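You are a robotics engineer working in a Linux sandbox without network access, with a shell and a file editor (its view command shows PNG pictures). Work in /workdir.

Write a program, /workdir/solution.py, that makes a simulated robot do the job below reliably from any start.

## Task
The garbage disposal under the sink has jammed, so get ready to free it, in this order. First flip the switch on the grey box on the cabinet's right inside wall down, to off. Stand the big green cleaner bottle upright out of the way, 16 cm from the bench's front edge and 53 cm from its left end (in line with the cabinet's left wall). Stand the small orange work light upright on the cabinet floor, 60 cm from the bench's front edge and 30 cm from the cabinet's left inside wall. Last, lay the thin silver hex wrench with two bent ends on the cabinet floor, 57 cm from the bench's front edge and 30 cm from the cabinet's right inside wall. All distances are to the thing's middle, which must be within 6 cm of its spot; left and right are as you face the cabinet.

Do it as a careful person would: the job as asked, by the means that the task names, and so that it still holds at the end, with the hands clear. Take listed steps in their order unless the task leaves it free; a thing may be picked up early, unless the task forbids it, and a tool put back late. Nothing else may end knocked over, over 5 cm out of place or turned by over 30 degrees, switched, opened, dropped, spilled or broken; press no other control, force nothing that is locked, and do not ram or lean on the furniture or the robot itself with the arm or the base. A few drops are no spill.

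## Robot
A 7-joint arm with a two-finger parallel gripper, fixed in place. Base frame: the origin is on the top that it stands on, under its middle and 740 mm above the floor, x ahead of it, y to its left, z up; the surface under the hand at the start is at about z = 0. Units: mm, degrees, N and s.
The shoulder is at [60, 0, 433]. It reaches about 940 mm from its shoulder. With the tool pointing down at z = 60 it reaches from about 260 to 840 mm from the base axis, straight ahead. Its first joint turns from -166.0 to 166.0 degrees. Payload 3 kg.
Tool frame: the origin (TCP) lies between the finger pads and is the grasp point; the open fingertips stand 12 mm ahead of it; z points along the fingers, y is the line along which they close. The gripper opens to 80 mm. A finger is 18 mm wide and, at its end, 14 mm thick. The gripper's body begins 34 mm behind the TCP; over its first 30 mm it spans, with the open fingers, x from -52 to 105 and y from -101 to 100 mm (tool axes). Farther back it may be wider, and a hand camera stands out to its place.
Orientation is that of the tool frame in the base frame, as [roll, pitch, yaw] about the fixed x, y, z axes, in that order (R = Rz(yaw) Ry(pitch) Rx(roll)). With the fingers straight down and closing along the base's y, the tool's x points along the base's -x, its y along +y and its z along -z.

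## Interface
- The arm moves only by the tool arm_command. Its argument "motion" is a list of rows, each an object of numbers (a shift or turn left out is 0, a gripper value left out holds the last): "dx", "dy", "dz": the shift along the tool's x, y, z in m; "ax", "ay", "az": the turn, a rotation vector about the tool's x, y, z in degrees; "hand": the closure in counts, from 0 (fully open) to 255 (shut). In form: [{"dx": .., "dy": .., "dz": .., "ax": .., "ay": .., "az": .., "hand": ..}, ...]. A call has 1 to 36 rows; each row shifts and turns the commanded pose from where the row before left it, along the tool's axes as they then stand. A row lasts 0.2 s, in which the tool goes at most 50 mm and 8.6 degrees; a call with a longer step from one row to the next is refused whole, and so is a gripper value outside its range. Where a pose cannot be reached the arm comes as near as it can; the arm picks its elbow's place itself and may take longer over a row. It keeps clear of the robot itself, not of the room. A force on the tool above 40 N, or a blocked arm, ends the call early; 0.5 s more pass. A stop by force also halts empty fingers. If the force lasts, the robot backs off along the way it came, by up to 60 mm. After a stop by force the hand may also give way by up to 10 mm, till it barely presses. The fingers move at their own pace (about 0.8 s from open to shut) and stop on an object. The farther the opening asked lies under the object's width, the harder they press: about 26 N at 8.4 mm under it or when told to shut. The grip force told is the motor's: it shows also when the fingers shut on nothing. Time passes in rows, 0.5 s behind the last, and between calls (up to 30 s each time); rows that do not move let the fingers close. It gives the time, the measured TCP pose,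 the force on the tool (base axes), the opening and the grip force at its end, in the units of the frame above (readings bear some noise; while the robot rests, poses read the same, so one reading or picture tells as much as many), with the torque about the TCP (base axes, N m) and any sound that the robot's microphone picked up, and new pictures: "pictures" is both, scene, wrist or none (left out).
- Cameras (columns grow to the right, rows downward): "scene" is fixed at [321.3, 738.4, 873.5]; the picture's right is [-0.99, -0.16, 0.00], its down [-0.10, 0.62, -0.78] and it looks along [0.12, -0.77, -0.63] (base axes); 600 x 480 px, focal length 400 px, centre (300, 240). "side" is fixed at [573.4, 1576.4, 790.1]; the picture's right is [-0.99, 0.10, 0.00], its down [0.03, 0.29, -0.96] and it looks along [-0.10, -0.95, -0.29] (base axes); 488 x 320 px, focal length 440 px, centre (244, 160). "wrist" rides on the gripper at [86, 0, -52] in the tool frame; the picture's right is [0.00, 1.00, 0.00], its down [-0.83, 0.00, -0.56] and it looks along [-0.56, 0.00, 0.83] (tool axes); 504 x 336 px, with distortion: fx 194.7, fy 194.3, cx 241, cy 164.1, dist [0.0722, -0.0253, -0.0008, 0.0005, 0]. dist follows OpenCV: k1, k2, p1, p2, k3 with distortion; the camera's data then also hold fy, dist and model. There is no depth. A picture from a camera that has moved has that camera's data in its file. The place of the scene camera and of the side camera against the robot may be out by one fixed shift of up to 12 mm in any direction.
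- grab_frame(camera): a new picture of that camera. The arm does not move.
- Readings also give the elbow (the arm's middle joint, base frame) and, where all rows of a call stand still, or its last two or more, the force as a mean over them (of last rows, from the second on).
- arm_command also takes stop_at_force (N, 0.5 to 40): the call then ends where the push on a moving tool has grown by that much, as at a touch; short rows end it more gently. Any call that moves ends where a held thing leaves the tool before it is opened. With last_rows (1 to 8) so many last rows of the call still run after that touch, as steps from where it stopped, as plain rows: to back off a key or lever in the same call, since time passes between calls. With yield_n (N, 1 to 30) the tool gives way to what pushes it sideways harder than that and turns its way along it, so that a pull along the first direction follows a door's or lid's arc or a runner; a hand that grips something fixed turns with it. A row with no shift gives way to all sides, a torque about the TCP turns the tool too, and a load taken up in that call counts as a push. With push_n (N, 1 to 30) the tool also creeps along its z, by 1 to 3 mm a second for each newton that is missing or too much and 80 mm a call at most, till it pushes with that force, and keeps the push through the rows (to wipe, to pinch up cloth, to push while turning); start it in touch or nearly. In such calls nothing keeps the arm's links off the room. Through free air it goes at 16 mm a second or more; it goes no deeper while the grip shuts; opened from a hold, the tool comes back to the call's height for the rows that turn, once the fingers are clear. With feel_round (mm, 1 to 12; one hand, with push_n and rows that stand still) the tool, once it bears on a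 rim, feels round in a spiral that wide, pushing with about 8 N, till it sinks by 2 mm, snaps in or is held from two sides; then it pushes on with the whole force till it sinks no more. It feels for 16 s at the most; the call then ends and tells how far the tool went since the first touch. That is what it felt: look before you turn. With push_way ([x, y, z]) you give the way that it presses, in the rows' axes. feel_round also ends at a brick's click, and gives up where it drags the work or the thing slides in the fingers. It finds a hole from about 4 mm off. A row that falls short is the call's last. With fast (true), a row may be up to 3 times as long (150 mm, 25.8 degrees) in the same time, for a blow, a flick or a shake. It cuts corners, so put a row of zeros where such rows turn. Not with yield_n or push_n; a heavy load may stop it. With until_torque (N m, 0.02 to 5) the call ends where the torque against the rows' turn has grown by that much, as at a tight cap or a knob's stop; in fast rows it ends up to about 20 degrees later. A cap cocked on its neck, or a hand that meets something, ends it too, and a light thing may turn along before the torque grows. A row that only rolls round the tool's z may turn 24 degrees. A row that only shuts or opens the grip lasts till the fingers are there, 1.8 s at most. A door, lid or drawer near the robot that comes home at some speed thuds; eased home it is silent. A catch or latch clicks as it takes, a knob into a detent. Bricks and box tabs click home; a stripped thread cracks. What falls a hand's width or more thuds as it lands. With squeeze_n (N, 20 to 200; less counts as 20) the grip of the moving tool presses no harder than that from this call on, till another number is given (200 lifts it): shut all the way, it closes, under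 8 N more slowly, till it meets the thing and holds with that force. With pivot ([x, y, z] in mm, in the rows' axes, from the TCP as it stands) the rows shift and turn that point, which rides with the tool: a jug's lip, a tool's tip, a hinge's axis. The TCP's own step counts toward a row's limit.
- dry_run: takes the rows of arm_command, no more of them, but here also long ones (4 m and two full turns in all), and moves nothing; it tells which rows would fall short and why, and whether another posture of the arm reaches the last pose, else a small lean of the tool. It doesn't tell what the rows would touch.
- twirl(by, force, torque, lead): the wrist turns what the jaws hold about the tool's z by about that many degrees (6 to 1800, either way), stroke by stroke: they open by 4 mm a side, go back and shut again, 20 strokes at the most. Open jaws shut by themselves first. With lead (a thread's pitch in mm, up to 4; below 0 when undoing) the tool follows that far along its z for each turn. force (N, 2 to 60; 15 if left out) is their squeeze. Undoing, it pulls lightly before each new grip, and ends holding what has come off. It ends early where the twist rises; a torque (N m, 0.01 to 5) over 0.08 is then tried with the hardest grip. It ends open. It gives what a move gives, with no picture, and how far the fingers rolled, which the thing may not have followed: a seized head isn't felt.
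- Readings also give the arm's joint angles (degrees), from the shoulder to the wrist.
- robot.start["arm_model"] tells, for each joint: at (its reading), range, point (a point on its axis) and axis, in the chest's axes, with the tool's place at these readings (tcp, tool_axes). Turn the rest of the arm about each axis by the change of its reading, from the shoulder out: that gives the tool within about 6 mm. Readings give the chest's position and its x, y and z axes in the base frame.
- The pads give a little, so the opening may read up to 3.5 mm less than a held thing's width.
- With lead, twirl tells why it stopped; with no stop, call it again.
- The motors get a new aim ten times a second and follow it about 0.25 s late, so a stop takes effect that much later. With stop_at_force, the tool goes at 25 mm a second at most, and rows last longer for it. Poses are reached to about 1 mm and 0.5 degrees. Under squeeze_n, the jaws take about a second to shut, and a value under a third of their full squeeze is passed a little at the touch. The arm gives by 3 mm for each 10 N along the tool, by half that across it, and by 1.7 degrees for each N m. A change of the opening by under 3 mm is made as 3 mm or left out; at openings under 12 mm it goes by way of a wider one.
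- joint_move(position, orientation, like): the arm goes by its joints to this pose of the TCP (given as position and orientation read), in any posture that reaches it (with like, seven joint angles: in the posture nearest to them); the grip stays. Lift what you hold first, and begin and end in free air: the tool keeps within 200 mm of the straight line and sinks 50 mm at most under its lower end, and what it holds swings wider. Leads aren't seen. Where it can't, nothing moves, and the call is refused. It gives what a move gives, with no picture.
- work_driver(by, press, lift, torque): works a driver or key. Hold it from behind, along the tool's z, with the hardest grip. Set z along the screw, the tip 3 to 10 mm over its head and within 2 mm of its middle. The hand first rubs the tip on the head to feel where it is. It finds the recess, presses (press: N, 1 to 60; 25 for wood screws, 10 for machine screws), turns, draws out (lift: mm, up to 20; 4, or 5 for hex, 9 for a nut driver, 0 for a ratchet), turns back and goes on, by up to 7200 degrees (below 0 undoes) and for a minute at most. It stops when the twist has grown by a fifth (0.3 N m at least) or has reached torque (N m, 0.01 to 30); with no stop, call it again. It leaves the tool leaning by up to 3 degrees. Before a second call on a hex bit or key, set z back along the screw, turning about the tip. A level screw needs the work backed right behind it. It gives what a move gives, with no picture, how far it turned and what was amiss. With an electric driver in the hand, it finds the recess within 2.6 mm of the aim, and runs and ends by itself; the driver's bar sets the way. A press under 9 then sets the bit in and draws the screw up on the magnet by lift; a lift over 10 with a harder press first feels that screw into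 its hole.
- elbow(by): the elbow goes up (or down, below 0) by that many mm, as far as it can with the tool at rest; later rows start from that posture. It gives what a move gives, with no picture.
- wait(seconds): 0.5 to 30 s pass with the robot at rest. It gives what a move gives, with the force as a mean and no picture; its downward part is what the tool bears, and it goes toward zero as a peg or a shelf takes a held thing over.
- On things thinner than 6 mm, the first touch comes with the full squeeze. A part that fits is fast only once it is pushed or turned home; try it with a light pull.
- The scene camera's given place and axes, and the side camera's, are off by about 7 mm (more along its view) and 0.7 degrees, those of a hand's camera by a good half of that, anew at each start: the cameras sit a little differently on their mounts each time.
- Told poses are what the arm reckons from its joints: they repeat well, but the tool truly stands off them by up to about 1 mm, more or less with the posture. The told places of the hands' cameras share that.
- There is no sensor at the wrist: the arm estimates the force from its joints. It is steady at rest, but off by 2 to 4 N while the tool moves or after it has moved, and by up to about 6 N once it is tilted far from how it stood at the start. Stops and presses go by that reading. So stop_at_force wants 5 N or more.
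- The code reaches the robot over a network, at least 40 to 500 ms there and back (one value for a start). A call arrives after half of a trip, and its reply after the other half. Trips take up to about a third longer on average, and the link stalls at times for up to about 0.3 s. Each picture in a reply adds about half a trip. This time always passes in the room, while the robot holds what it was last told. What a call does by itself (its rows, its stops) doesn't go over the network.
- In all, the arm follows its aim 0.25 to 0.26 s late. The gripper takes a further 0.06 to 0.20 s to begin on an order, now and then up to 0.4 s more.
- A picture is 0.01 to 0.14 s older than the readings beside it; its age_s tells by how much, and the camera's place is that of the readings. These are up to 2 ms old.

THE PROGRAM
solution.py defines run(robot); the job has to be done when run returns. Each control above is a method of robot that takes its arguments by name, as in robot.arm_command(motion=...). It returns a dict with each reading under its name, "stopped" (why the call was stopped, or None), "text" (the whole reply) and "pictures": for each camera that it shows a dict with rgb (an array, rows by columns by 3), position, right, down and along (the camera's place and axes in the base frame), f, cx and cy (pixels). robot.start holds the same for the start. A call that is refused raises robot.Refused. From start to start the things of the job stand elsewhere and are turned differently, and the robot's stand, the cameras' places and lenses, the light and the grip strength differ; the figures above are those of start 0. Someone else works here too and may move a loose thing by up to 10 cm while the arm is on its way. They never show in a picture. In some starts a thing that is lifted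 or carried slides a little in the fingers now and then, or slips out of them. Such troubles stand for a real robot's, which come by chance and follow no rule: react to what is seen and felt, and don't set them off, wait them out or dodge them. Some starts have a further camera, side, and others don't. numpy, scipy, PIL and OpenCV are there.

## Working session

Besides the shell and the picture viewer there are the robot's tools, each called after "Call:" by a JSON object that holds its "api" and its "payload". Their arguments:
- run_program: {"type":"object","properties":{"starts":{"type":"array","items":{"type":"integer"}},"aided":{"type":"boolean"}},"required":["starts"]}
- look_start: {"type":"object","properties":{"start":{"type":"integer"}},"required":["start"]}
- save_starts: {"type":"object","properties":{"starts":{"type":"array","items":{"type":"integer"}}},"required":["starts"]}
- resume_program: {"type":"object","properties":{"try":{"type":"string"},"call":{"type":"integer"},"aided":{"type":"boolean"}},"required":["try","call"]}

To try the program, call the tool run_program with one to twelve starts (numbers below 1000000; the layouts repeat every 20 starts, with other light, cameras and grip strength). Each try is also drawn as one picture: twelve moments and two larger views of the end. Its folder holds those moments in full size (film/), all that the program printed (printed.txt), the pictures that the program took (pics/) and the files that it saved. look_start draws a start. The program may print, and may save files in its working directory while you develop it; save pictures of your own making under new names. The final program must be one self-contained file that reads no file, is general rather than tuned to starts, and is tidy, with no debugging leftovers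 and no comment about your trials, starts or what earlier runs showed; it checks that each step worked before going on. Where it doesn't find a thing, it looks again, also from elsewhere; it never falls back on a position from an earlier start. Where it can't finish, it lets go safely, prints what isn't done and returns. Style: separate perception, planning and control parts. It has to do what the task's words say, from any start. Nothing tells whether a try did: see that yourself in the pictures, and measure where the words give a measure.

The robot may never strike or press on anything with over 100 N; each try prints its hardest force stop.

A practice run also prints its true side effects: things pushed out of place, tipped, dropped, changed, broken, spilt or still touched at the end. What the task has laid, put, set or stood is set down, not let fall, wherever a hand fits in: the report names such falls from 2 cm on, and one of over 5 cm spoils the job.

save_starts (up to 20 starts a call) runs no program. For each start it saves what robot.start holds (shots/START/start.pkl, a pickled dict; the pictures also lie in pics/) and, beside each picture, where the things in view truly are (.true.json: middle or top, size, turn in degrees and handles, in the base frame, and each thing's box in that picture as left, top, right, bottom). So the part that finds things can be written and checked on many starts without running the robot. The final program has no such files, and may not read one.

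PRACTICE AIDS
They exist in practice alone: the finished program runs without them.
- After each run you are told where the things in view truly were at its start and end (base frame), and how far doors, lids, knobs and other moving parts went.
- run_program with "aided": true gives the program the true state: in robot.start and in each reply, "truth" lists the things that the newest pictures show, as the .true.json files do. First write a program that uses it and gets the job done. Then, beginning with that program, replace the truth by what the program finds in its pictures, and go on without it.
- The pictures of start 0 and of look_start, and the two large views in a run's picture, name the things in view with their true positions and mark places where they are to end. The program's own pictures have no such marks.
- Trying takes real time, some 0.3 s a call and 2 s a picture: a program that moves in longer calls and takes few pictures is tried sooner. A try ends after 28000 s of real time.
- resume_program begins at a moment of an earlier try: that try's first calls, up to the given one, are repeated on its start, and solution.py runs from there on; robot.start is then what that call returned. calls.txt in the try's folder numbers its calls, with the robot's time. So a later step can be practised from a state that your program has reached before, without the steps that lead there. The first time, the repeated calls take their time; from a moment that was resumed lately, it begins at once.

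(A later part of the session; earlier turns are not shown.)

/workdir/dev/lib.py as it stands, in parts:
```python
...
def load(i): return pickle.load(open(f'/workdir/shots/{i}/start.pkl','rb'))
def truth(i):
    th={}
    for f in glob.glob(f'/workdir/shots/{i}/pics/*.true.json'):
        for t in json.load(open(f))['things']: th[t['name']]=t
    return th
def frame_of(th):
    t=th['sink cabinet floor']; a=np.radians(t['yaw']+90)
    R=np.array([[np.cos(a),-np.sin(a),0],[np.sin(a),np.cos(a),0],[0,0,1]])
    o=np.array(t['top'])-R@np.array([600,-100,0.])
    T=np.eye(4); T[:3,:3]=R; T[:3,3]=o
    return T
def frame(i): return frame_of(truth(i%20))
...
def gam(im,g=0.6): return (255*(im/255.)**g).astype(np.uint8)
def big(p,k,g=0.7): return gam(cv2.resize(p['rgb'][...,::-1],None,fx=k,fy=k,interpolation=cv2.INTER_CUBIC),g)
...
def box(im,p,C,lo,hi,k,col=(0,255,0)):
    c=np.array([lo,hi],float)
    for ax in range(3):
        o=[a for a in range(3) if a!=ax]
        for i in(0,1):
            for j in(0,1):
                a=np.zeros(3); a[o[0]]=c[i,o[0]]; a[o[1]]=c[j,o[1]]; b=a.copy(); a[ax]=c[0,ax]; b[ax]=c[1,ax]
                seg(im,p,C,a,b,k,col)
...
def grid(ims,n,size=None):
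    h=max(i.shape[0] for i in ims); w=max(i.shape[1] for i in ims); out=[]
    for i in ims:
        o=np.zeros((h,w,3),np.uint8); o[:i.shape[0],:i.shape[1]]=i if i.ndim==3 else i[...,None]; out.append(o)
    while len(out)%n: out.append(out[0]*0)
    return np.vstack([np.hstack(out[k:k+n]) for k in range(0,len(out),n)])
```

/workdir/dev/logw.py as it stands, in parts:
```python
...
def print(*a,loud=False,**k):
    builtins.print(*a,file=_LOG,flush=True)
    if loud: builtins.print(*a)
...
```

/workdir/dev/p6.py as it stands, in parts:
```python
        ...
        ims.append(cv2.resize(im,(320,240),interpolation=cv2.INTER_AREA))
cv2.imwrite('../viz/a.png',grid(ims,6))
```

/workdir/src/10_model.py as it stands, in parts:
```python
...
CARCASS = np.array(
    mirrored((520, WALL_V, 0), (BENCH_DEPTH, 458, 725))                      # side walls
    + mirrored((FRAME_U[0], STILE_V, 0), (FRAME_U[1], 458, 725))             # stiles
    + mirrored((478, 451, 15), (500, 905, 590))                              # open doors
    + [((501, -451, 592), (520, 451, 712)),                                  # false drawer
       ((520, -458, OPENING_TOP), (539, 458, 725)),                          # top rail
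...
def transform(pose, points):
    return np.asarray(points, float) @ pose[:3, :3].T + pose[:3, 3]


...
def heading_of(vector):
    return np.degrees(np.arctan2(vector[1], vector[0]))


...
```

```bash
cd /workdir && cat dev/aided.py dev/logw.py dev/mk_aided.sh dev/lib.py dev/pp.py dev/sheet.py; cat dev/fake.py
```

```text
from lib import frame_of
NAMES={'green cleaner bottle':BOTTLE,'work light':LIGHT,'offset hex wrench':WRENCH}
def run(robot):
    robot=Log(robot)
    th={t['name']:t for t in robot.start['truth']}
    C=frame_of(th); robot.C=C; Ci=np.linalg.inv(C); yaw0=heading_of(C[:3,0])
    sp=Space(C); pl=Planner(sp); arm=Arm(robot,sp); seen={}
    def note(r):
        for t in r.get('truth',[]):
            if 'centre' in t and 'button' not in t['name'] and 'cap' not in t['name'] and ' end' not in t['name']:
                v=(transform(Ci,t['centre']).round(),round(wrapped(t.get('yaw',0)-yaw0)),t.get('tilt'),t.get('now'))
                if t['name'] in seen and (np.abs(seen[t['name']][0]-v[0]).max()>2):
                    print('     ',robot.n,t['name'],*v,'rel',(v[0]-arm.pose[:3,3]).round())
                seen[t['name']]=v
                if t['name'] in NAMES: sp.places[NAMES[t['name']]]=Place(v[0][0],v[0][1],v[1])
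    import pickle; rec=[]
    def look(c='wrist',tag=''):
        p=arm.picture(c); note(robot.last)
        if c=='wrist': rec.append(dict(tag=tag,seen=dict(seen),now=[t['name'] for t in robot.last['truth']],opening=arm.opening,joints=arm.joints,pos=p['position'] if p else None)); pickle.dump(rec,open('rec.pkl','wb'))
    note(robot.start); print(seen)
    def go(steps,opening):
        for _ in range(3):
            t=time.time(); path=pl.joint_path(arm.joints,steps[0].joints,opening)
            print('path',None if path is None else len(path),round(time.time()-t,1))
            if path is not None and arm.swing(path): return
        raise Trouble('no way')
    def view(p,*a):
        st=pl.begin([(tool_rotation(*a),0)],[Stop(p)],arm.joints,80); go(st,80); look(tag='view')
    view((330,0,500),0,90); view((250,280,480),90,90)
    arm.set_opening(0)
    R=tool_rotation(-65,15,90)
    route=[Stop(p,12) for p in((545,-330,335),(565,-365,335),(584,-400,335),(584,-400,305))]
    st=pl.begin([(R,0)],route,arm.joints,0,'switch'); go(st,0); look(tag='sw0')
    tip=lambda p: backed_off(make_pose(p,R),12)
    arm.follow([tip(route[1].point)]); look(tag='sw1'); arm.follow([tip(route[2].point)],step=10); print(seen['disposal switch'])
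    for z in(312,):
        arm.follow([tip((584,-400,z))],step=4,stop_at_force=12); print(z,seen['disposal switch'])
        if seen['disposal switch'][3]<-20: break
    arm.follow([tip(route[2].point),tip(route[1].point)],step=15); look(tag='sw2'); arm.follow([tip(route[0].point)]); look(tag='sw3')
    for th in(BOTTLE,LIGHT,WRENCH):
      for attempt in range(5):
        arm.set_opening(th.opening); look('scene')
        p=sp.places[th]; g=np.array([p.u,p.v,th.grip_height]); up=np.array([0,0,1.])
        if np.hypot(p.u-th.spot[0],p.v-th.spot[1])<40: break
        if th==BOTTLE: turns=[(tool_rotation(h,2,180),0) for h in(30,33)]
        else: turns=[(tool_rotation(p.yaw+k),20*(k%180>0)) for k in range(0,360,90 if th==LIGHT else 180)]
        def carry(lift,start):
            way=pl.way_for(th,start,lift)
            if way is None: return None
            s=np.array([*th.spot,th.grip_height])
            return [Stop((*w,th.grip_height+lift),0,True) for w in way]+[Stop(s+10*up),Stop(s-2*up),Stop(s,45),Stop(s+(60 if th==BOTTLE else 10)*up,70)]
        st=None
        for lift in(40,105):
            out=[Stop(g+28*up),Stop(g+(-50,-25,40)),Stop(g+(-110,-25,lift))] if th==BOTTLE and p.u>650 else [Stop(g+lift*up)]
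            t=time.time(); c=carry(lift,out[-1].point[:2])
            if c is not None:
                route=[Stop(g,100),Stop(g,50),Stop(g)]+out+c
                st=pl.begin(turns,route,arm.joints,th.opening,th)
            print(th.name,'lift',lift,c and [np.round(x.point[:2]).tolist() for x in c[:-4]],st and (len(st),sum(x.swivel for x in st),sp.clearance([x.joints for x in st],th.opening,th).min().round()),round(time.time()-t,1))
            if st: break
        if not st: raise Trouble('no plan')
        go(st,th.opening); look(tag='hover '+th.name)
        moved=lambda: np.hypot(sp.places[th].u-p.u,sp.places[th].v-p.v)>4
        if moved(): print('MOVED at 100',th.name,robot.n,loud=True); continue
        arm.perform([x for x in st if x.stop==1]); look(tag='near '+th.name)
        if moved(): print('MOVED at 50',th.name,robot.n,loud=True); arm.follow([st[0].pose]); continue
        arm.perform([x for x in st if x.stop==2]); arm.set_opening(0); look(tag='grip '+th.name)
        n=len(route); rest=[x for x in st if 2<x.stop<n-3]; lost=False
        for k in range(0,len(rest),5):
            arm.perform(rest[k:k+5]); look()
            if not th.widths[0]<=arm.opening<=th.widths[1]: print('LOST',th.name,robot.n,loud=True); lost=True; break
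        if lost:
            arm.set_opening(80); look(); arm.follow([backed_off(arm.pose,70)]); look(); continue
        arm.perform([x for x in st if x.stop==n-3],step=5,stop_at_force=8); arm.set_opening(th.opening)
        arm.perform([x for x in st if x.stop>n-3]); look(tag='after '+th.name)
    view((330,0,500),0,90); view((250,280,480),90,90); print(seen)
import time,builtins
_LOG=open('log.txt','w')
def print(*a,loud=False,**k):
    builtins.print(*a,file=_LOG,flush=True)
    if loud: builtins.print(*a)
class Log:
    def __init__(s,robot,C=None): s.r=robot; s.start=robot.start; s.Refused=robot.Refused; s.n=0; s.last=robot.start; s.C=C; s.hook=None
    def __getattr__(s,name):
        f=getattr(s.r,name)
        def g(**k):
            s.n+=1
            try: r=f(**k)
            except s.Refused as x: print(s.n,name,'REFUSED',x); raise
            s.last=r
            if 'position' in r and name!='grab_frame':
                extra=[l for l in r['text'].split('\n') if l.split(':')[0] not in('clock','position','orientation','ft_force','ft_torque','gripper_width','grasp_force','joint angles','elbow','chest position','chest axes',"joints allow a turn about the tool's z of",'pictures','mean force')]
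                if name!='joint_move' or extra or np.abs(np.array(k['like'])-r['joint angles']).max()>4 or (r['grasp_force']>3 and r['gripper_width']>1):
                    C=s.C() if callable(s.C) else s.C
                    print(s.n,name[:5],'t',r['clock'],transform(np.linalg.inv(C),r['position']).round(1).tolist(),'q',np.round(r['joint angles']).astype(int).tolist(),'F',r['ft_force'],'w',r['gripper_width'],r['grasp_force'],extra or '',np.round(k['like']) if 'like' in k else '')
            if s.hook: s.hook(r)
            return r
        return g
cd /workdir; (echo "import sys; sys.path.insert(0,'/workdir/dev')"; cat src/10_model.py src/30_kin.py src/40_plan.py src/50_ctrl.py dev/logw.py dev/aided.py) > solution.py
import pickle, json, numpy as np, cv2, glob, os
def load(i): return pickle.load(open(f'/workdir/shots/{i}/start.pkl','rb'))
def truth(i):
    th={}
    for f in glob.glob(f'/workdir/shots/{i}/pics/*.true.json'):
        for t in json.load(open(f))['things']: th[t['name']]=t
    return th
def frame_of(th):
    t=th['sink cabinet floor']; a=np.radians(t['yaw']+90)
    R=np.array([[np.cos(a),-np.sin(a),0],[np.sin(a),np.cos(a),0],[0,0,1]])
    o=np.array(t['top'])-R@np.array([600,-100,0.])
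    T=np.eye(4); T[:3,:3]=R; T[:3,3]=o
    return T
def frame(i): return frame_of(truth(i%20))
def tf(T,P): return np.asarray(P,float)@T[:3,:3].T+T[:3,3]
def project(p,P):
    d=np.asarray(P,float)-p['position']
    z=d@np.array(p['along']); z=np.where(z<1,np.nan,z)
    x=d@np.array(p['right'])/z; y=d@np.array(p['down'])/z
    if 'dist' in p:
        k1,k2,p1,p2,k3=p['dist']; r2=x*x+y*y
        r2=np.where(r2>3.2,np.nan,r2)
        g=1+k1*r2+k2*r2*r2+k3*r2**3
        x,y=x*g+2*p1*x*y+p2*(r2+2*x*x), y*g+p1*(r2+2*y*y)+2*p2*x*y
    return np.stack([p['f']*x+p['cx'],p.get('fy',p['f'])*y+p['cy']],-1)
def ray(p,uv):
    uv=np.asarray(uv,float).reshape(-1,1,2)
    K=np.array([[p['f'],0,p['cx']],[0,p.get('fy',p['f']),p['cy']],[0,0,1]])
    n=cv2.undistortPointsIter(uv,K,np.array(p.get('dist',np.zeros(5)),float),None,None,(3,50,1e-9)).reshape(-1,2)
    d=n[:,:1]*np.array(p['right'])+n[:,1:]*np.array(p['down'])+np.array(p['along'])
    return d/np.linalg.norm(d,axis=1,keepdims=True)
def sample(p,P):
    uv=np.nan_to_num(project(p,P),nan=-100).astype(np.float32)
    return cv2.remap(np.ascontiguousarray(p['rgb'][...,::-1]),uv[...,0],uv[...,1],cv2.INTER_CUBIC)
def loadpic(f):
    p=json.load(open(f.replace('.png','.json')))
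    for k in('position','right','down','along'): p[k]=np.array(p[k])
    p['rgb']=cv2.imread(f)[...,::-1].copy(); return p
def plane(p,T,axis,val,ra,rb,step=2,grid=100):
    """axis 0: front plane (cols v desc, rows z desc); 2: floor (cols v desc, rows u desc); 1: side (cols u asc, rows z desc)"""
    a=np.arange(ra[0],ra[1],step*np.sign(ra[1]-ra[0])); b=np.arange(rb[0],rb[1],step*np.sign(rb[1]-rb[0]))
    A,B=np.meshgrid(a,b); V=np.full_like(A,val,dtype=float)
    P=np.stack({0:(V,A,B),2:(B,A,V),1:(A,V,B)}[axis],-1)
    im=sample(p,tf(T,P))
    if grid:
        o=im.copy()
        for k,x in enumerate(a):
            if abs(x-round(x/grid)*grid)<step/2: o[:,k]=(0,255,255); cv2.putText(im,str(int(round(x))),(k+2,10),0,0.35,(0,255,255),1); cv2.putText(o,str(int(round(x))),(k+2,10),0,0.35,(0,255,255),1)
        for k,x in enumerate(b):
            if abs(x-round(x/grid)*grid)<step/2: o[k]=(0,255,255); cv2.putText(im,str(int(round(x))),(2,k-2),0,0.35,(0,255,255),1); cv2.putText(o,str(int(round(x))),(2,k-2),0,0.35,(0,255,255),1)
        im=cv2.addWeighted(im,.75,o,.25,0)
    return im
def gam(im,g=0.6): return (255*(im/255.)**g).astype(np.uint8)
def big(p,k,g=0.7): return gam(cv2.resize(p['rgb'][...,::-1],None,fx=k,fy=k,interpolation=cv2.INTER_CUBIC),g)
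def poly(im,p,P,k,col=(0,255,0)):
    uv=(project(p,P)+0.5)*k-0.5
    for a,b in zip(uv[:-1],uv[1:]):
        if np.isfinite(a).all() and np.isfinite(b).all() and np.abs(a).max()<5000 and np.abs(b).max()<5000: cv2.line(im,tuple(a.round().astype(int)),tuple(b.round().astype(int)),col,1)
def seg(im,p,C,a,b,k,col=(0,255,0)): poly(im,p,tf(C,np.linspace(a,b,30)),k,col)
def box(im,p,C,lo,hi,k,col=(0,255,0)):
    c=np.array([lo,hi],float)
    for ax in range(3):
        o=[a for a in range(3) if a!=ax]
        for i in(0,1):
            for j in(0,1):
                a=np.zeros(3); a[o[0]]=c[i,o[0]]; a[o[1]]=c[j,o[1]]; b=a.copy(); a[ax]=c[0,ax]; b[ax]=c[1,ax]
                seg(im,p,C,a,b,k,col)
def cyl(im,p,C,c,r,z0,z1,k,col=(0,255,255)):
    t=np.linspace(0,2*np.pi,40)
    for z in(z0,z1): poly(im,p,tf(C,np.stack([c[0]+r*np.cos(t),c[1]+r*np.sin(t),0*t+z],1)),k,col)
def tri(obs):
    """obs: list of (pic, C, uv) -> point in the cabinet frame"""
    A=np.zeros((3,3)); b=np.zeros(3); L=[]
    for p,C,uv in obs:
        Ci=np.linalg.inv(C); o=tf(Ci,p['position']); d=Ci[:3,:3]@ray(p,uv)[0]; M=np.eye(3)-np.outer(d,d); A+=M; b+=M@o; L.append((M,o))
    x=np.linalg.solve(A,b); return x.round(1),[round(float(np.linalg.norm(M@(x-o))),1) for M,o in L]
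def grid(ims,n,size=None):
    h=max(i.shape[0] for i in ims); w=max(i.shape[1] for i in ims); out=[]
    for i in ims:
        o=np.zeros((h,w,3),np.uint8); o[:i.shape[0],:i.shape[1]]=i if i.ndim==3 else i[...,None]; out.append(o)
    while len(out)%n: out.append(out[0]*0)
    return np.vstack([np.hstack(out[k:k+n]) for k in range(0,len(out),n)])
import numpy as np,time,sys
from lib import *
exec(''.join(open(f'/workdir/src/{n}.py').read() for n in('10_model','20_percept','30_kin','40_plan')))
np.set_printoptions(suppress=True,linewidth=200,precision=2)
CAM=make_pose(HAND_CAMERA,np.column_stack([(0,1,0),np.cross(HAND_CAMERA_AXIS,(0,1,0)),HAND_CAMERA_AXIS])); CAM[:3,:3]=Rotation.from_matrix(CAM[:3,:3]).as_matrix()
def draw(im,view,pose,edges,k,col=(0,255,0)):
    px=(view.pixels(transform(pose,edges))+.5)*k-.5
    for a,b in px:
        if np.isfinite(a).all() and np.isfinite(b).all(): cv2.line(im,tuple((a*8).round().astype(int)),tuple((b*8).round().astype(int)),col,1,cv2.LINE_AA,3)
def show(view,k,g=0.7): return gam(cv2.resize(view.rgb[...,::-1].astype(np.uint8),None,fx=k,fy=k,interpolation=cv2.INTER_CUBIC),g)
def wrists(d): return sorted(glob.glob(f'/workdir/runs/{d}/pics/*_wrist.png'))
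def calib(views,opening=80):
    E=pad_edges(opening); Ci=np.linalg.inv(CAM)
    def score(t,blur): return sum(saturated(-edge_steps(v,'light',blur,Ci@poses_from(t,0*t),E),0.3).mean(1) for v in views)
    t,s=search(score,np.zeros(3),[13,13,16],COARSE_TO_FINE,first=4000)
    return Ci@make_pose(-t)@CAM
from lib import *
import sys
d=sys.argv[1]; fs=sorted(glob.glob(f'/workdir/runs/{d}/pics/*_wrist.png')); idx=[int(a) for a in sys.argv[2].split(',')] if len(sys.argv)>2 else range(len(fs))
C=frame(int(d.split('start')[1])); ims=[]
for k in idx:
    p=loadpic(fs[k]); im=gam(p['rgb'][...,::-1].copy(),0.8); cv2.putText(im,f"{k} {os.path.basename(fs[k])[:3]} {tf(np.linalg.inv(C),p['position']).round().tolist()}",(3,12),0,0.4,(0,255,255),1); ims.append(im)
cv2.imwrite('/workdir/viz/a.png',grid(ims,int(sys.argv[3]) if len(sys.argv)>3 else 4)); print(len(fs))
"""kinematic stand-in for the robot, for checking plans offline"""
import sys,importlib.util,numpy as np
from lib import *
from scipy.spatial.transform import Rotation
def module():
    spec=importlib.util.spec_from_file_location('sol','/workdir/solution.py'); m=importlib.util.module_from_spec(spec); spec.loader.exec_module(m); return m
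class Fake:
    class Refused(Exception): pass
    def __init__(s,m,i):
        s.m=m; s.start=load(i); s.truth=list(truth(i).values()); s.q=np.array(s.start['joint angles']); s.w=80.; s.T=m.link_frames(s.q)[0,7]; s.t=0
        C=frame(i); s.truth.append({'name':'disposal switch','centre':[0,0,0],'now':-25}); s.start['truth']=s.truth
    def rd(s):
        T=s.m.link_frames(s.q)[0,7]
        return dict(position=T[:3,3].tolist(),orientation=Rotation.from_matrix(T[:3,:3]).as_euler('xyz',degrees=True).tolist(),stopped=None,text='clock: 0',clock=round(s.t,1),ft_force=[0,0,0],gripper_width=s.w,grasp_force=0,truth=s.truth,**{'joint angles':s.q.tolist()})
    def arm_command(s,motion,**k):
        for r in motion:
            if 'hand' in r: s.w=80*(1-r['hand']/255)
            s.T=s.T@s.m.make_pose([1000*r.get(a,0) for a in('dx','dy','dz')],Rotation.from_rotvec([r.get(a,0) for a in('ax','ay','az')],degrees=True).as_matrix())
            s.q=s.m.solve_postures(s.T,s.q,6,False)[0][0]; s.t+=.2
        return s.rd()
    def joint_move(s,position,orientation,like): s.q=np.array(like); s.T=s.m.link_frames(s.q)[0,7]; s.t+=1.2; return s.rd()
    def grab_frame(s,camera): return dict(pictures={camera:None},truth=s.truth)
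if __name__=='__main__':
    m=module()
    for i in sys.argv[1:]: print('=====',i); m.run(Fake(m,int(i)))
```

```bash
cd /workdir/dev && cat > p7.py <<'E'
from pp import *
ims=[];ims2=[]
for i in range(20):
    s=load(i)
    im=gam(s['pictures']['scene']['rgb'][...,::-1].copy(),0.8); im=cv2.resize(im,None,fx=.66,fy=.66,interpolation=cv2.INTER_AREA); cv2.putText(im,f"{i} {list(s['pictures'])}",(3,12),0,0.45,(0,255,255),1); ims.append(im)
    C=frame(i); Ci=np.linalg.inv(C)
    print(i,C[:2,3].round(),round(heading_of(C[:3,0]),1),{k:transform(Ci,p['position']).round().tolist() for k,p in s['pictures'].items()},s['pictures']['scene']['rgb'].shape,s['pictures']['scene']['f'])
cv2.imwrite('../viz/a.png',grid(ims,5))
E
python p7.py; ls ../runs
```

```text
0 [ 56. 226.] -45.0 {'scene': [-175.0, 550.0, 874.0], 'wrist': [344.0, 234.0, 549.0], 'side': [-589.0, 1320.0, 790.0]} (480, 600, 3) 400.0
1 [-120.  150.] 0.0 {'scene': [200.0, -216.0, 1322.0], 'wrist': [697.0, -260.0, 732.0], 'side': [-128.0, 817.0, 597.0]} (480, 600, 3) 424.2
2 [ 21. 191.] -45.0 {'scene': [-355.0, 309.0, 878.0], 'wrist': [312.0, 111.0, 542.0], 'side': [-211.0, 1121.0, 642.0]} (480, 600, 3) 447.4
3 [-120.  100.] 0.0 {'scene': [68.0, -49.0, 1299.0], 'wrist': [703.0, -146.0, 731.0], 'side': [-236.0, 773.0, 488.0]} (480, 600, 3) 444.0
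4 [-120.  100.] 0.0 {'scene': [-133.0, 680.0, 880.0], 'wrist': [697.0, -198.0, 732.0], 'side': [-90.0, -1648.0, 810.0]} (480, 600, 3) 453.7
5 [-15. 156.] -45.0 {'scene': [162.0, -192.0, 1267.0], 'wrist': [347.0, 188.0, 549.0], 'side': [-370.0, 609.0, 552.0]} (480, 600, 3) 445.6
6 [-15. 156.] -45.0 {'scene': [159.0, 176.0, 1261.0], 'wrist': [353.0, 3.0, 579.0], 'side': [-153.0, 792.0, 563.0]} (480, 600, 3) 333.3
7 [-120.  200.] 0.0 {'scene': [-296.0, 500.0, 785.0], 'wrist': [344.0, 245.0, 599.0], 'side': [-238.0, 1121.0, 548.0]} (480, 600, 3) 447.6
8 [ 21. 191.] -45.0 {'scene': [147.0, -242.0, 1245.0], 'wrist': [316.0, 158.0, 549.0], 'side': [-306.0, 1094.0, 572.0]} (480, 600, 3) 396.3
9 [-120.  150.] 0.0 {'scene': [-321.0, 382.0, 903.0], 'wrist': [357.0, -245.0, 599.0], 'side': [-35.0, 1239.0, 546.0]} (480, 600, 3) 471.2
10 [-120.  150.] 0.0 {'scene': [-13.0, 93.0, 1207.0], 'wrist': [359.0, -67.0, 582.0], 'side': [-270.0, 669.0, 583.0]} (480, 600, 3) 352.7
11 [ 21. 191.] -45.0 {'scene': [199.0, -194.0, 1267.0], 'wrist': [321.0, 155.0, 549.0], 'side': [-330.0, 556.0, 697.0]} (480, 600, 3) 413.4
12 [-15. 156.] -45.0 {'scene': [186.0, -76.0, 1289.0], 'wrist': [355.0, 180.0, 549.0], 'side': [-272.0, 696.0, 610.0]} (480, 600, 3) 443.5
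13 [-15. 156.] -45.0 {'scene': [-145.0, 64.0, 1553.0], 'wrist': [354.0, 1.0, 575.0], 'side': [-353.0, 660.0, 473.0]} (480, 600, 3) 581.0
14 [-15. 156.] -45.0 {'scene': [128.0, -199.0, 1261.0], 'wrist': [322.0, 48.0, 556.0], 'side': [-572.0, 928.0, 542.0]} (480, 600, 3) 433.6
15 [-120.  100.] 0.0 {'scene': [-13.0, -1.0, 1230.0], 'wrist': [356.0, -4.0, 595.0], 'side': [-235.0, 711.0, 628.0]} (480, 600, 3) 424.6
16 [-120.  100.] 0.0 {'scene': [121.0, -169.0, 1265.0], 'wrist': [364.0, -163.0, 521.0], 'side': [-171.0, 797.0, 541.0]} (480, 600, 3) 429.3
17 [-15. 156.] -45.0 {'scene': [117.0, -53.0, 1271.0], 'wrist': [242.0, 207.0, 579.0], 'side': [-302.0, 1069.0, 733.0]} (480, 600, 3) 432.9
18 [-120.  100.] 0.0 {'scene': [2.0, -100.0, 1233.0], 'wrist': [362.0, -173.0, 522.0], 'side': [-186.0, 801.0, 462.0]} (480, 600, 3) 414.8
19 [-15. 156.] -45.0 {'scene': [72.0, -271.0, 1232.0], 'wrist': [287.0, 91.0, 549.0], 'side': [-163.0, 782.0, 622.0]} (480, 600, 3) 433.5
002_start9
003_start15
004_start15
005_start0
005_start3
006_start1
006_start10
006_start2
006_start3
006_start6
006_start7
007_start24
007_start25
007_start28
007_start29
007_start31
007_start32
007_start33
007_start34
007_start35
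007_start36
```

View /workdir/viz/a.png

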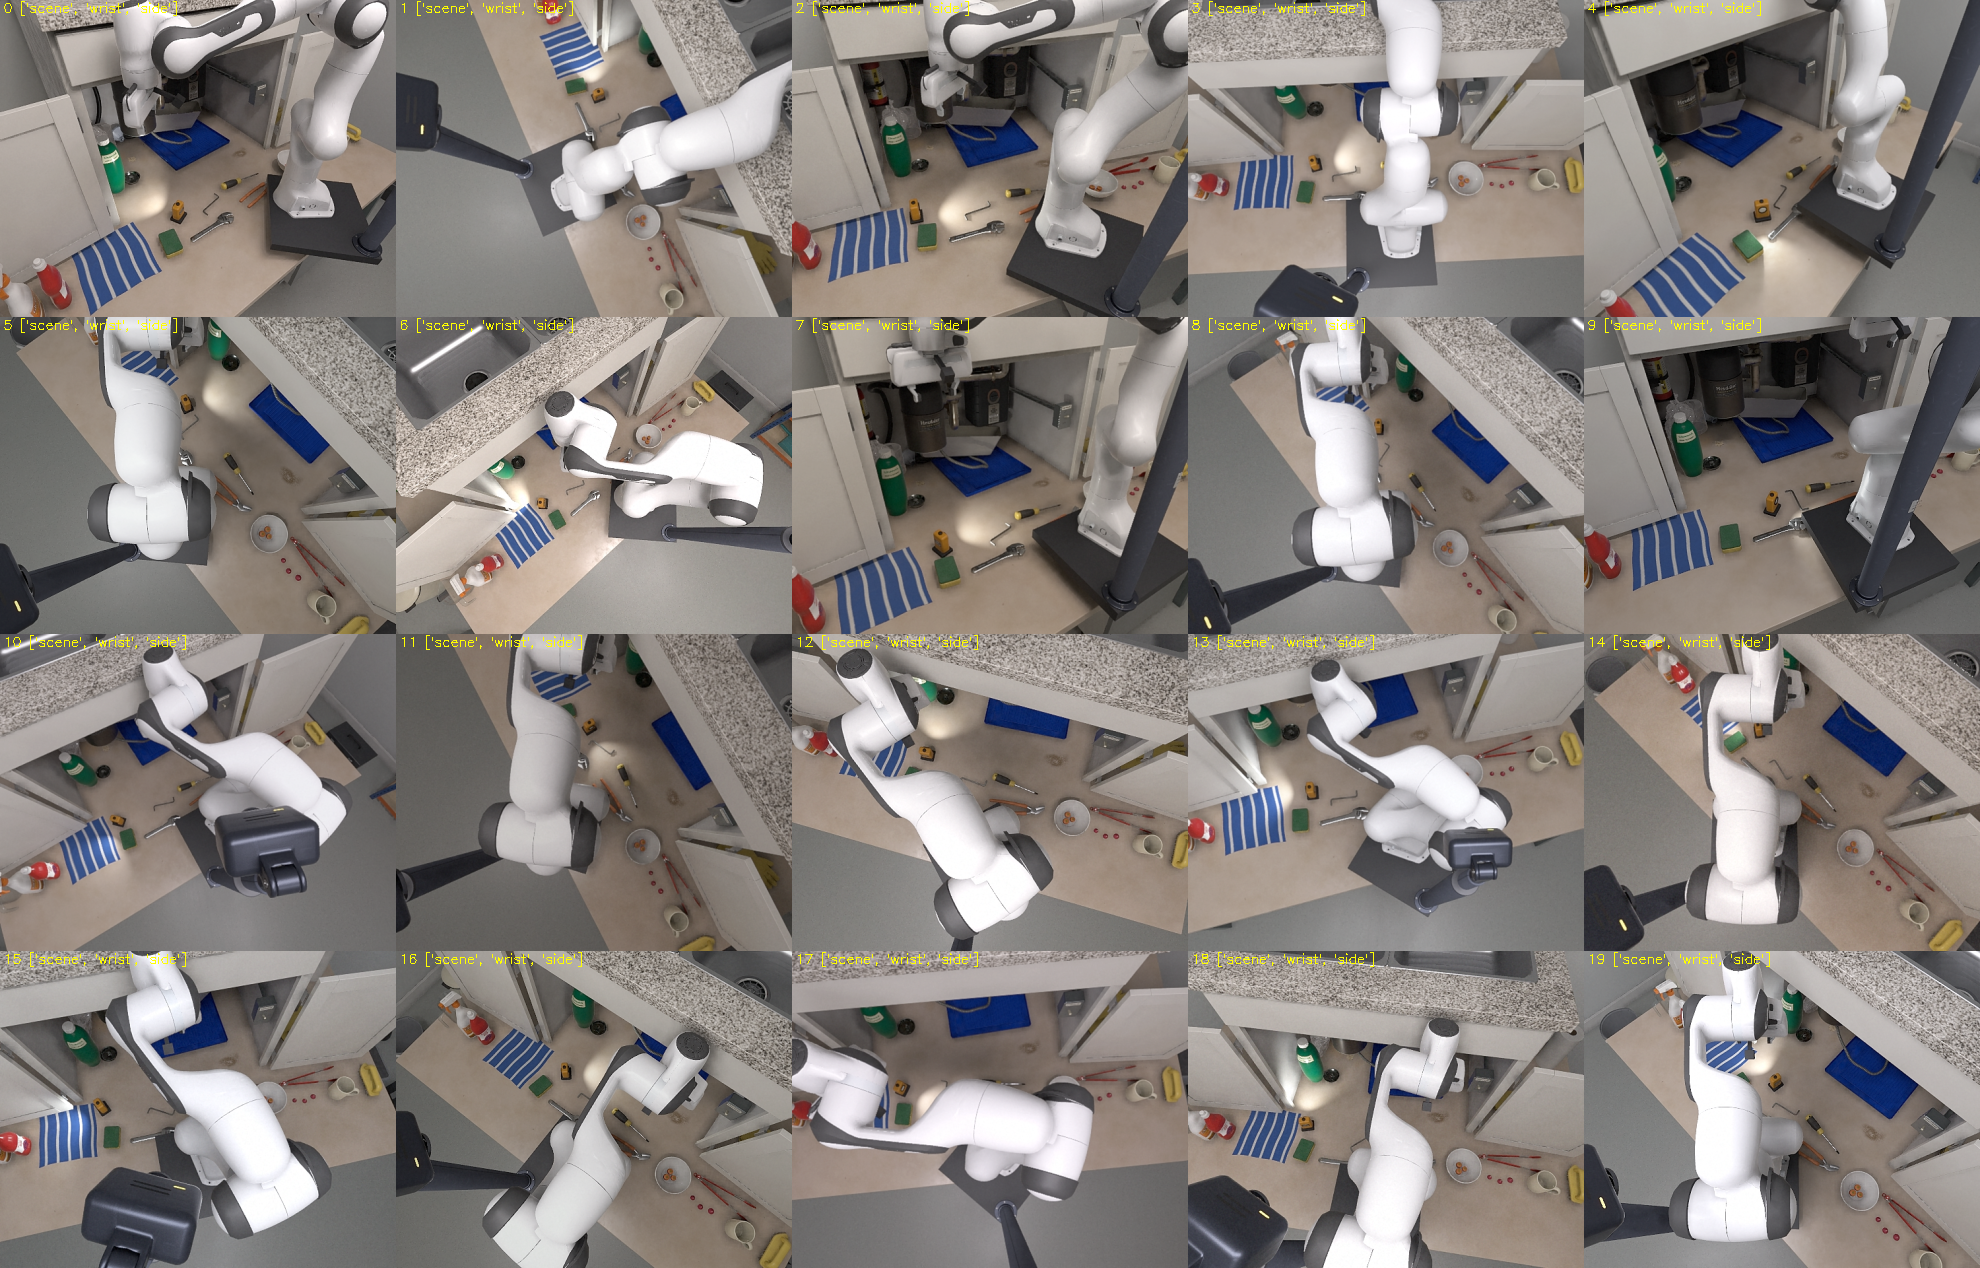

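Call:
{"api": "save_starts", "payload": {"starts": [40,41,42,43,44,45,46,47,48,49,50,51,52,53,54,55,56,57,58,59]}}

```text
shots/40: start.pkl, pics/000_scene.true.json, pics/000_wrist.true.json, pics/000_side.true.json
shots/41: start.pkl, pics/000_scene.true.json, pics/000_wrist.true.json, pics/000_side.true.json
shots/42: start.pkl, pics/000_scene.true.json, pics/000_wrist.true.json, pics/000_side.true.json
shots/43: start.pkl, pics/000_scene.true.json, pics/000_wrist.true.json, pics/000_side.true.json
shots/44: start.pkl, pics/000_scene.true.json, pics/000_wrist.true.json, pics/000_side.true.json
shots/45: start.pkl, pics/000_scene.true.json, pics/000_wrist.true.json, pics/000_side.true.json
shots/46: start.pkl, pics/000_scene.true.json, pics/000_wrist.true.json, pics/000_side.true.json
shots/47: start.pkl, pics/000_scene.true.json, pics/000_wrist.true.json, pics/000_side.true.json
shots/48: start.pkl, pics/000_scene.true.json, pics/000_wrist.true.json, pics/000_side.true.json
shots/49: start.pkl, pics/000_scene.true.json, pics/000_wrist.true.json, pics/000_side.true.json
shots/50: start.pkl, pics/000_scene.true.json, pics/000_wrist.true.json, pics/000_side.true.json
shots/51: start.pkl, pics/000_scene.true.json, pics/000_wrist.true.json, pics/000_side.true.json
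shots/52: start.pkl, pics/000_scene.true.json, pics/000_wrist.true.json, pics/000_side.true.json
shots/53: start.pkl, pics/000_scene.true.json, pics/000_wrist.true.json, pics/000_side.true.json
shots/54: start.pkl, pics/000_scene.true.json, pics/000_wrist.true.json, pics/000_side.true.json
shots/55: start.pkl, pics/000_scene.true.json, pics/000_wrist.true.json, pics/000_side.true.json
shots/56: start.pkl, pics/000_scene.true.json, pics/000_wrist.true.json, pics/000_side.true.json
shots/57: start.pkl, pics/000_scene.true.json, pics/000_wrist.true.json, pics/000_side.true.json
shots/58: start.pkl, pics/000_scene.true.json, pics/000_wrist.true.json, pics/000_side.true.json
shots/59: start.pkl, pics/000_scene.true.json, pics/000_wrist.true.json, pics/000_side.true.json
```

Call:
{"api": "save_starts", "payload": {"starts": [60,61,62,63,64,65,66,67,68,69,70,71,72,73,74,75,76,77,78,79]}}

```text
shots/60: start.pkl, pics/000_scene.true.json, pics/000_wrist.true.json, pics/000_side.true.json
shots/61: start.pkl, pics/000_scene.true.json, pics/000_wrist.true.json, pics/000_side.true.json
shots/62: start.pkl, pics/000_scene.true.json, pics/000_wrist.true.json, pics/000_side.true.json
shots/63: start.pkl, pics/000_scene.true.json, pics/000_wrist.true.json, pics/000_side.true.json
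shots/64: start.pkl, pics/000_scene.true.json, pics/000_wrist.true.json, pics/000_side.true.json
shots/65: start.pkl, pics/000_scene.true.json, pics/000_wrist.true.json, pics/000_side.true.json
shots/66: start.pkl, pics/000_scene.true.json, pics/000_wrist.true.json, pics/000_side.true.json
shots/67: start.pkl, pics/000_scene.true.json, pics/000_wrist.true.json, pics/000_side.true.json
shots/68: start.pkl, pics/000_scene.true.json, pics/000_wrist.true.json, pics/000_side.true.json
shots/69: start.pkl, pics/000_scene.true.json, pics/000_wrist.true.json, pics/000_side.true.json
shots/70: start.pkl, pics/000_scene.true.json, pics/000_wrist.true.json, pics/000_side.true.json
shots/71: start.pkl, pics/000_scene.true.json, pics/000_wrist.true.json, pics/000_side.true.json
shots/72: start.pkl, pics/000_scene.true.json, pics/000_wrist.true.json, pics/000_side.true.json
shots/73: start.pkl, pics/000_scene.true.json, pics/000_wrist.true.json, pics/000_side.true.json
shots/74: start.pkl, pics/000_scene.true.json, pics/000_wrist.true.json, pics/000_side.true.json
shots/75: start.pkl, pics/000_scene.true.json, pics/000_wrist.true.json, pics/000_side.true.json
shots/76: start.pkl, pics/000_scene.true.json, pics/000_wrist.true.json, pics/000_side.true.json
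shots/77: start.pkl, pics/000_scene.true.json, pics/000_wrist.true.json, pics/000_side.true.json
shots/78: start.pkl, pics/000_scene.true.json, pics/000_wrist.true.json, pics/000_side.true.json
shots/79: start.pkl, pics/000_scene.true.json, pics/000_wrist.true.json, pics/000_side.true.json
```

```bash
cd /workdir/dev && cat > p7.py <<'E'
from pp import *
ims=[];ims2=[]
for i in list(range(40,80)):
    s=load(i)
    C=frame_of(truth(i)); Ci=np.linalg.inv(C)
    print(i,np.abs(C-frame(i)).max().round(1),{k:transform(Ci,p['position']).round().tolist() for k,p in s['pictures'].items()},s['pictures']['scene']['f'])
E
python p7.py | head -24
cat > p8.py <<'E'
from pp import *
ims=[]
for i in (1,6,13,17,2,4):
    s=load(i); C=frame(i)
    for k in ('scene','side'):
        p=s['pictures'][k]; K=1.0 if k=='scene' else 1.25; im=big(p,K,0.8)
        for lo,hi in CARCASS[:9]: box(im,p,C,lo,hi,K)
        box(im,p,C,(4,-970,-1),(1100,970,0),K,(0,0,255))
        ims.append(im)
cv2.imwrite('../viz/a.png',grid(ims,4))
E
python p8.py
```

```text
40 0.0 {'scene': [188.0, -274.0, 1243.0], 'wrist': [287.0, 179.0, 615.0], 'side': [-151.0, 760.0, 542.0]} 362.9
41 0.0 {'scene': [205.0, 78.0, 1276.0], 'wrist': [336.0, -3.0, 554.0], 'side': [-132.0, 804.0, 496.0]} 330.6
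42 0.0 {'scene': [164.0, -99.0, 1266.0], 'wrist': [309.0, 163.0, 549.0], 'side': [-496.0, 882.0, 750.0]} 411.0
43 0.0 {'scene': [-360.0, 469.0, 790.0], 'wrist': [357.0, -8.0, 590.0], 'side': [-575.0, 1352.0, 848.0]} 464.2
44 0.0 {'scene': [6.0, 401.0, 1544.0], 'wrist': [301.0, 305.0, 627.0], 'side': [-234.0, 756.0, 550.0]} 476.2
45 0.0 {'scene': [123.0, -231.0, 1250.0], 'wrist': [346.0, 187.0, 549.0], 'side': [-302.0, 1025.0, 835.0]} 440.4
46 0.0 {'scene': [-93.0, 665.0, 867.0], 'wrist': [333.0, 33.0, 561.0], 'side': [-172.0, 1182.0, 590.0]} 428.8
47 0.0 {'scene': [226.0, 276.0, 1227.0], 'wrist': [349.0, -311.0, 549.0], 'side': [-232.0, 695.0, 555.0]} 342.3
48 0.0 {'scene': [-165.0, -64.0, 1532.0], 'wrist': [344.0, -32.0, 634.0], 'side': [-151.0, 792.0, 478.0]} 581.2
49 0.0 {'scene': [-66.0, 517.0, 1080.0], 'wrist': [700.0, -241.0, 732.0], 'side': [9.0, -917.0, 655.0]} 396.7
50 0.0 {'scene': [-126.0, -151.0, 1542.0], 'wrist': [364.0, -217.0, 522.0], 'side': [-72.0, 761.0, 697.0]} 584.8
51 0.0 {'scene': [-9.0, 566.0, 1004.0], 'wrist': [339.0, 255.0, 606.0], 'side': [-218.0, 750.0, 488.0]} 444.0
52 0.0 {'scene': [88.0, -285.0, 1230.0], 'wrist': [340.0, 154.0, 622.0], 'side': [-297.0, 700.0, 538.0]} 440.8
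53 0.0 {'scene': [165.0, 183.0, 1264.0], 'wrist': [357.0, -5.0, 616.0], 'side': [39.0, -890.0, 673.0]} 329.4
54 0.0 {'scene': [86.0, -441.0, 1557.0], 'wrist': [328.0, 148.0, 606.0], 'side': [-274.0, 688.0, 619.0]} 645.6
55 0.0 {'scene': [-3.0, 40.0, 1232.0], 'wrist': [348.0, -217.0, 633.0], 'side': [-202.0, 720.0, 666.0]} 375.2
56 0.0 {'scene': [-433.0, 657.0, 1165.0], 'wrist': [341.0, -237.0, 639.0], 'side': [-88.0, 842.0, 552.0]} 621.4
57 0.0 {'scene': [148.0, -212.0, 1260.0], 'wrist': [345.0, 188.0, 550.0], 'side': [-654.0, 840.0, 498.0]} 444.3
58 0.0 {'scene': [123.0, -84.0, 1273.0], 'wrist': [353.0, 5.0, 549.0], 'side': [-187.0, 743.0, 645.0]} 428.4
59 0.0 {'scene': [220.0, -309.0, 1255.0], 'wrist': [287.0, 91.0, 549.0], 'side': [-399.0, 1068.0, 599.0]} 455.3
60 0.0 {'scene': [-355.0, 655.0, 1183.0], 'wrist': [346.0, 234.0, 549.0], 'side': [71.0, 846.0, 615.0]} 600.8
61 0.0 {'scene': [183.0, 113.0, 1267.0], 'wrist': [355.0, -52.0, 604.0], 'side': [-82.0, 837.0, 474.0]} 335.4
62 0.0 {'scene': [74.0, 84.0, 1238.0], 'wrist': [346.0, 59.0, 577.0], 'side': [-311.0, 646.0, 523.0]} 345.3
63 0.0 {'scene': [117.0, 75.0, 1268.0], 'wrist': [356.0, -4.0, 650.0], 'side': [-146.0, 775.0, 631.0]} 335.7
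```

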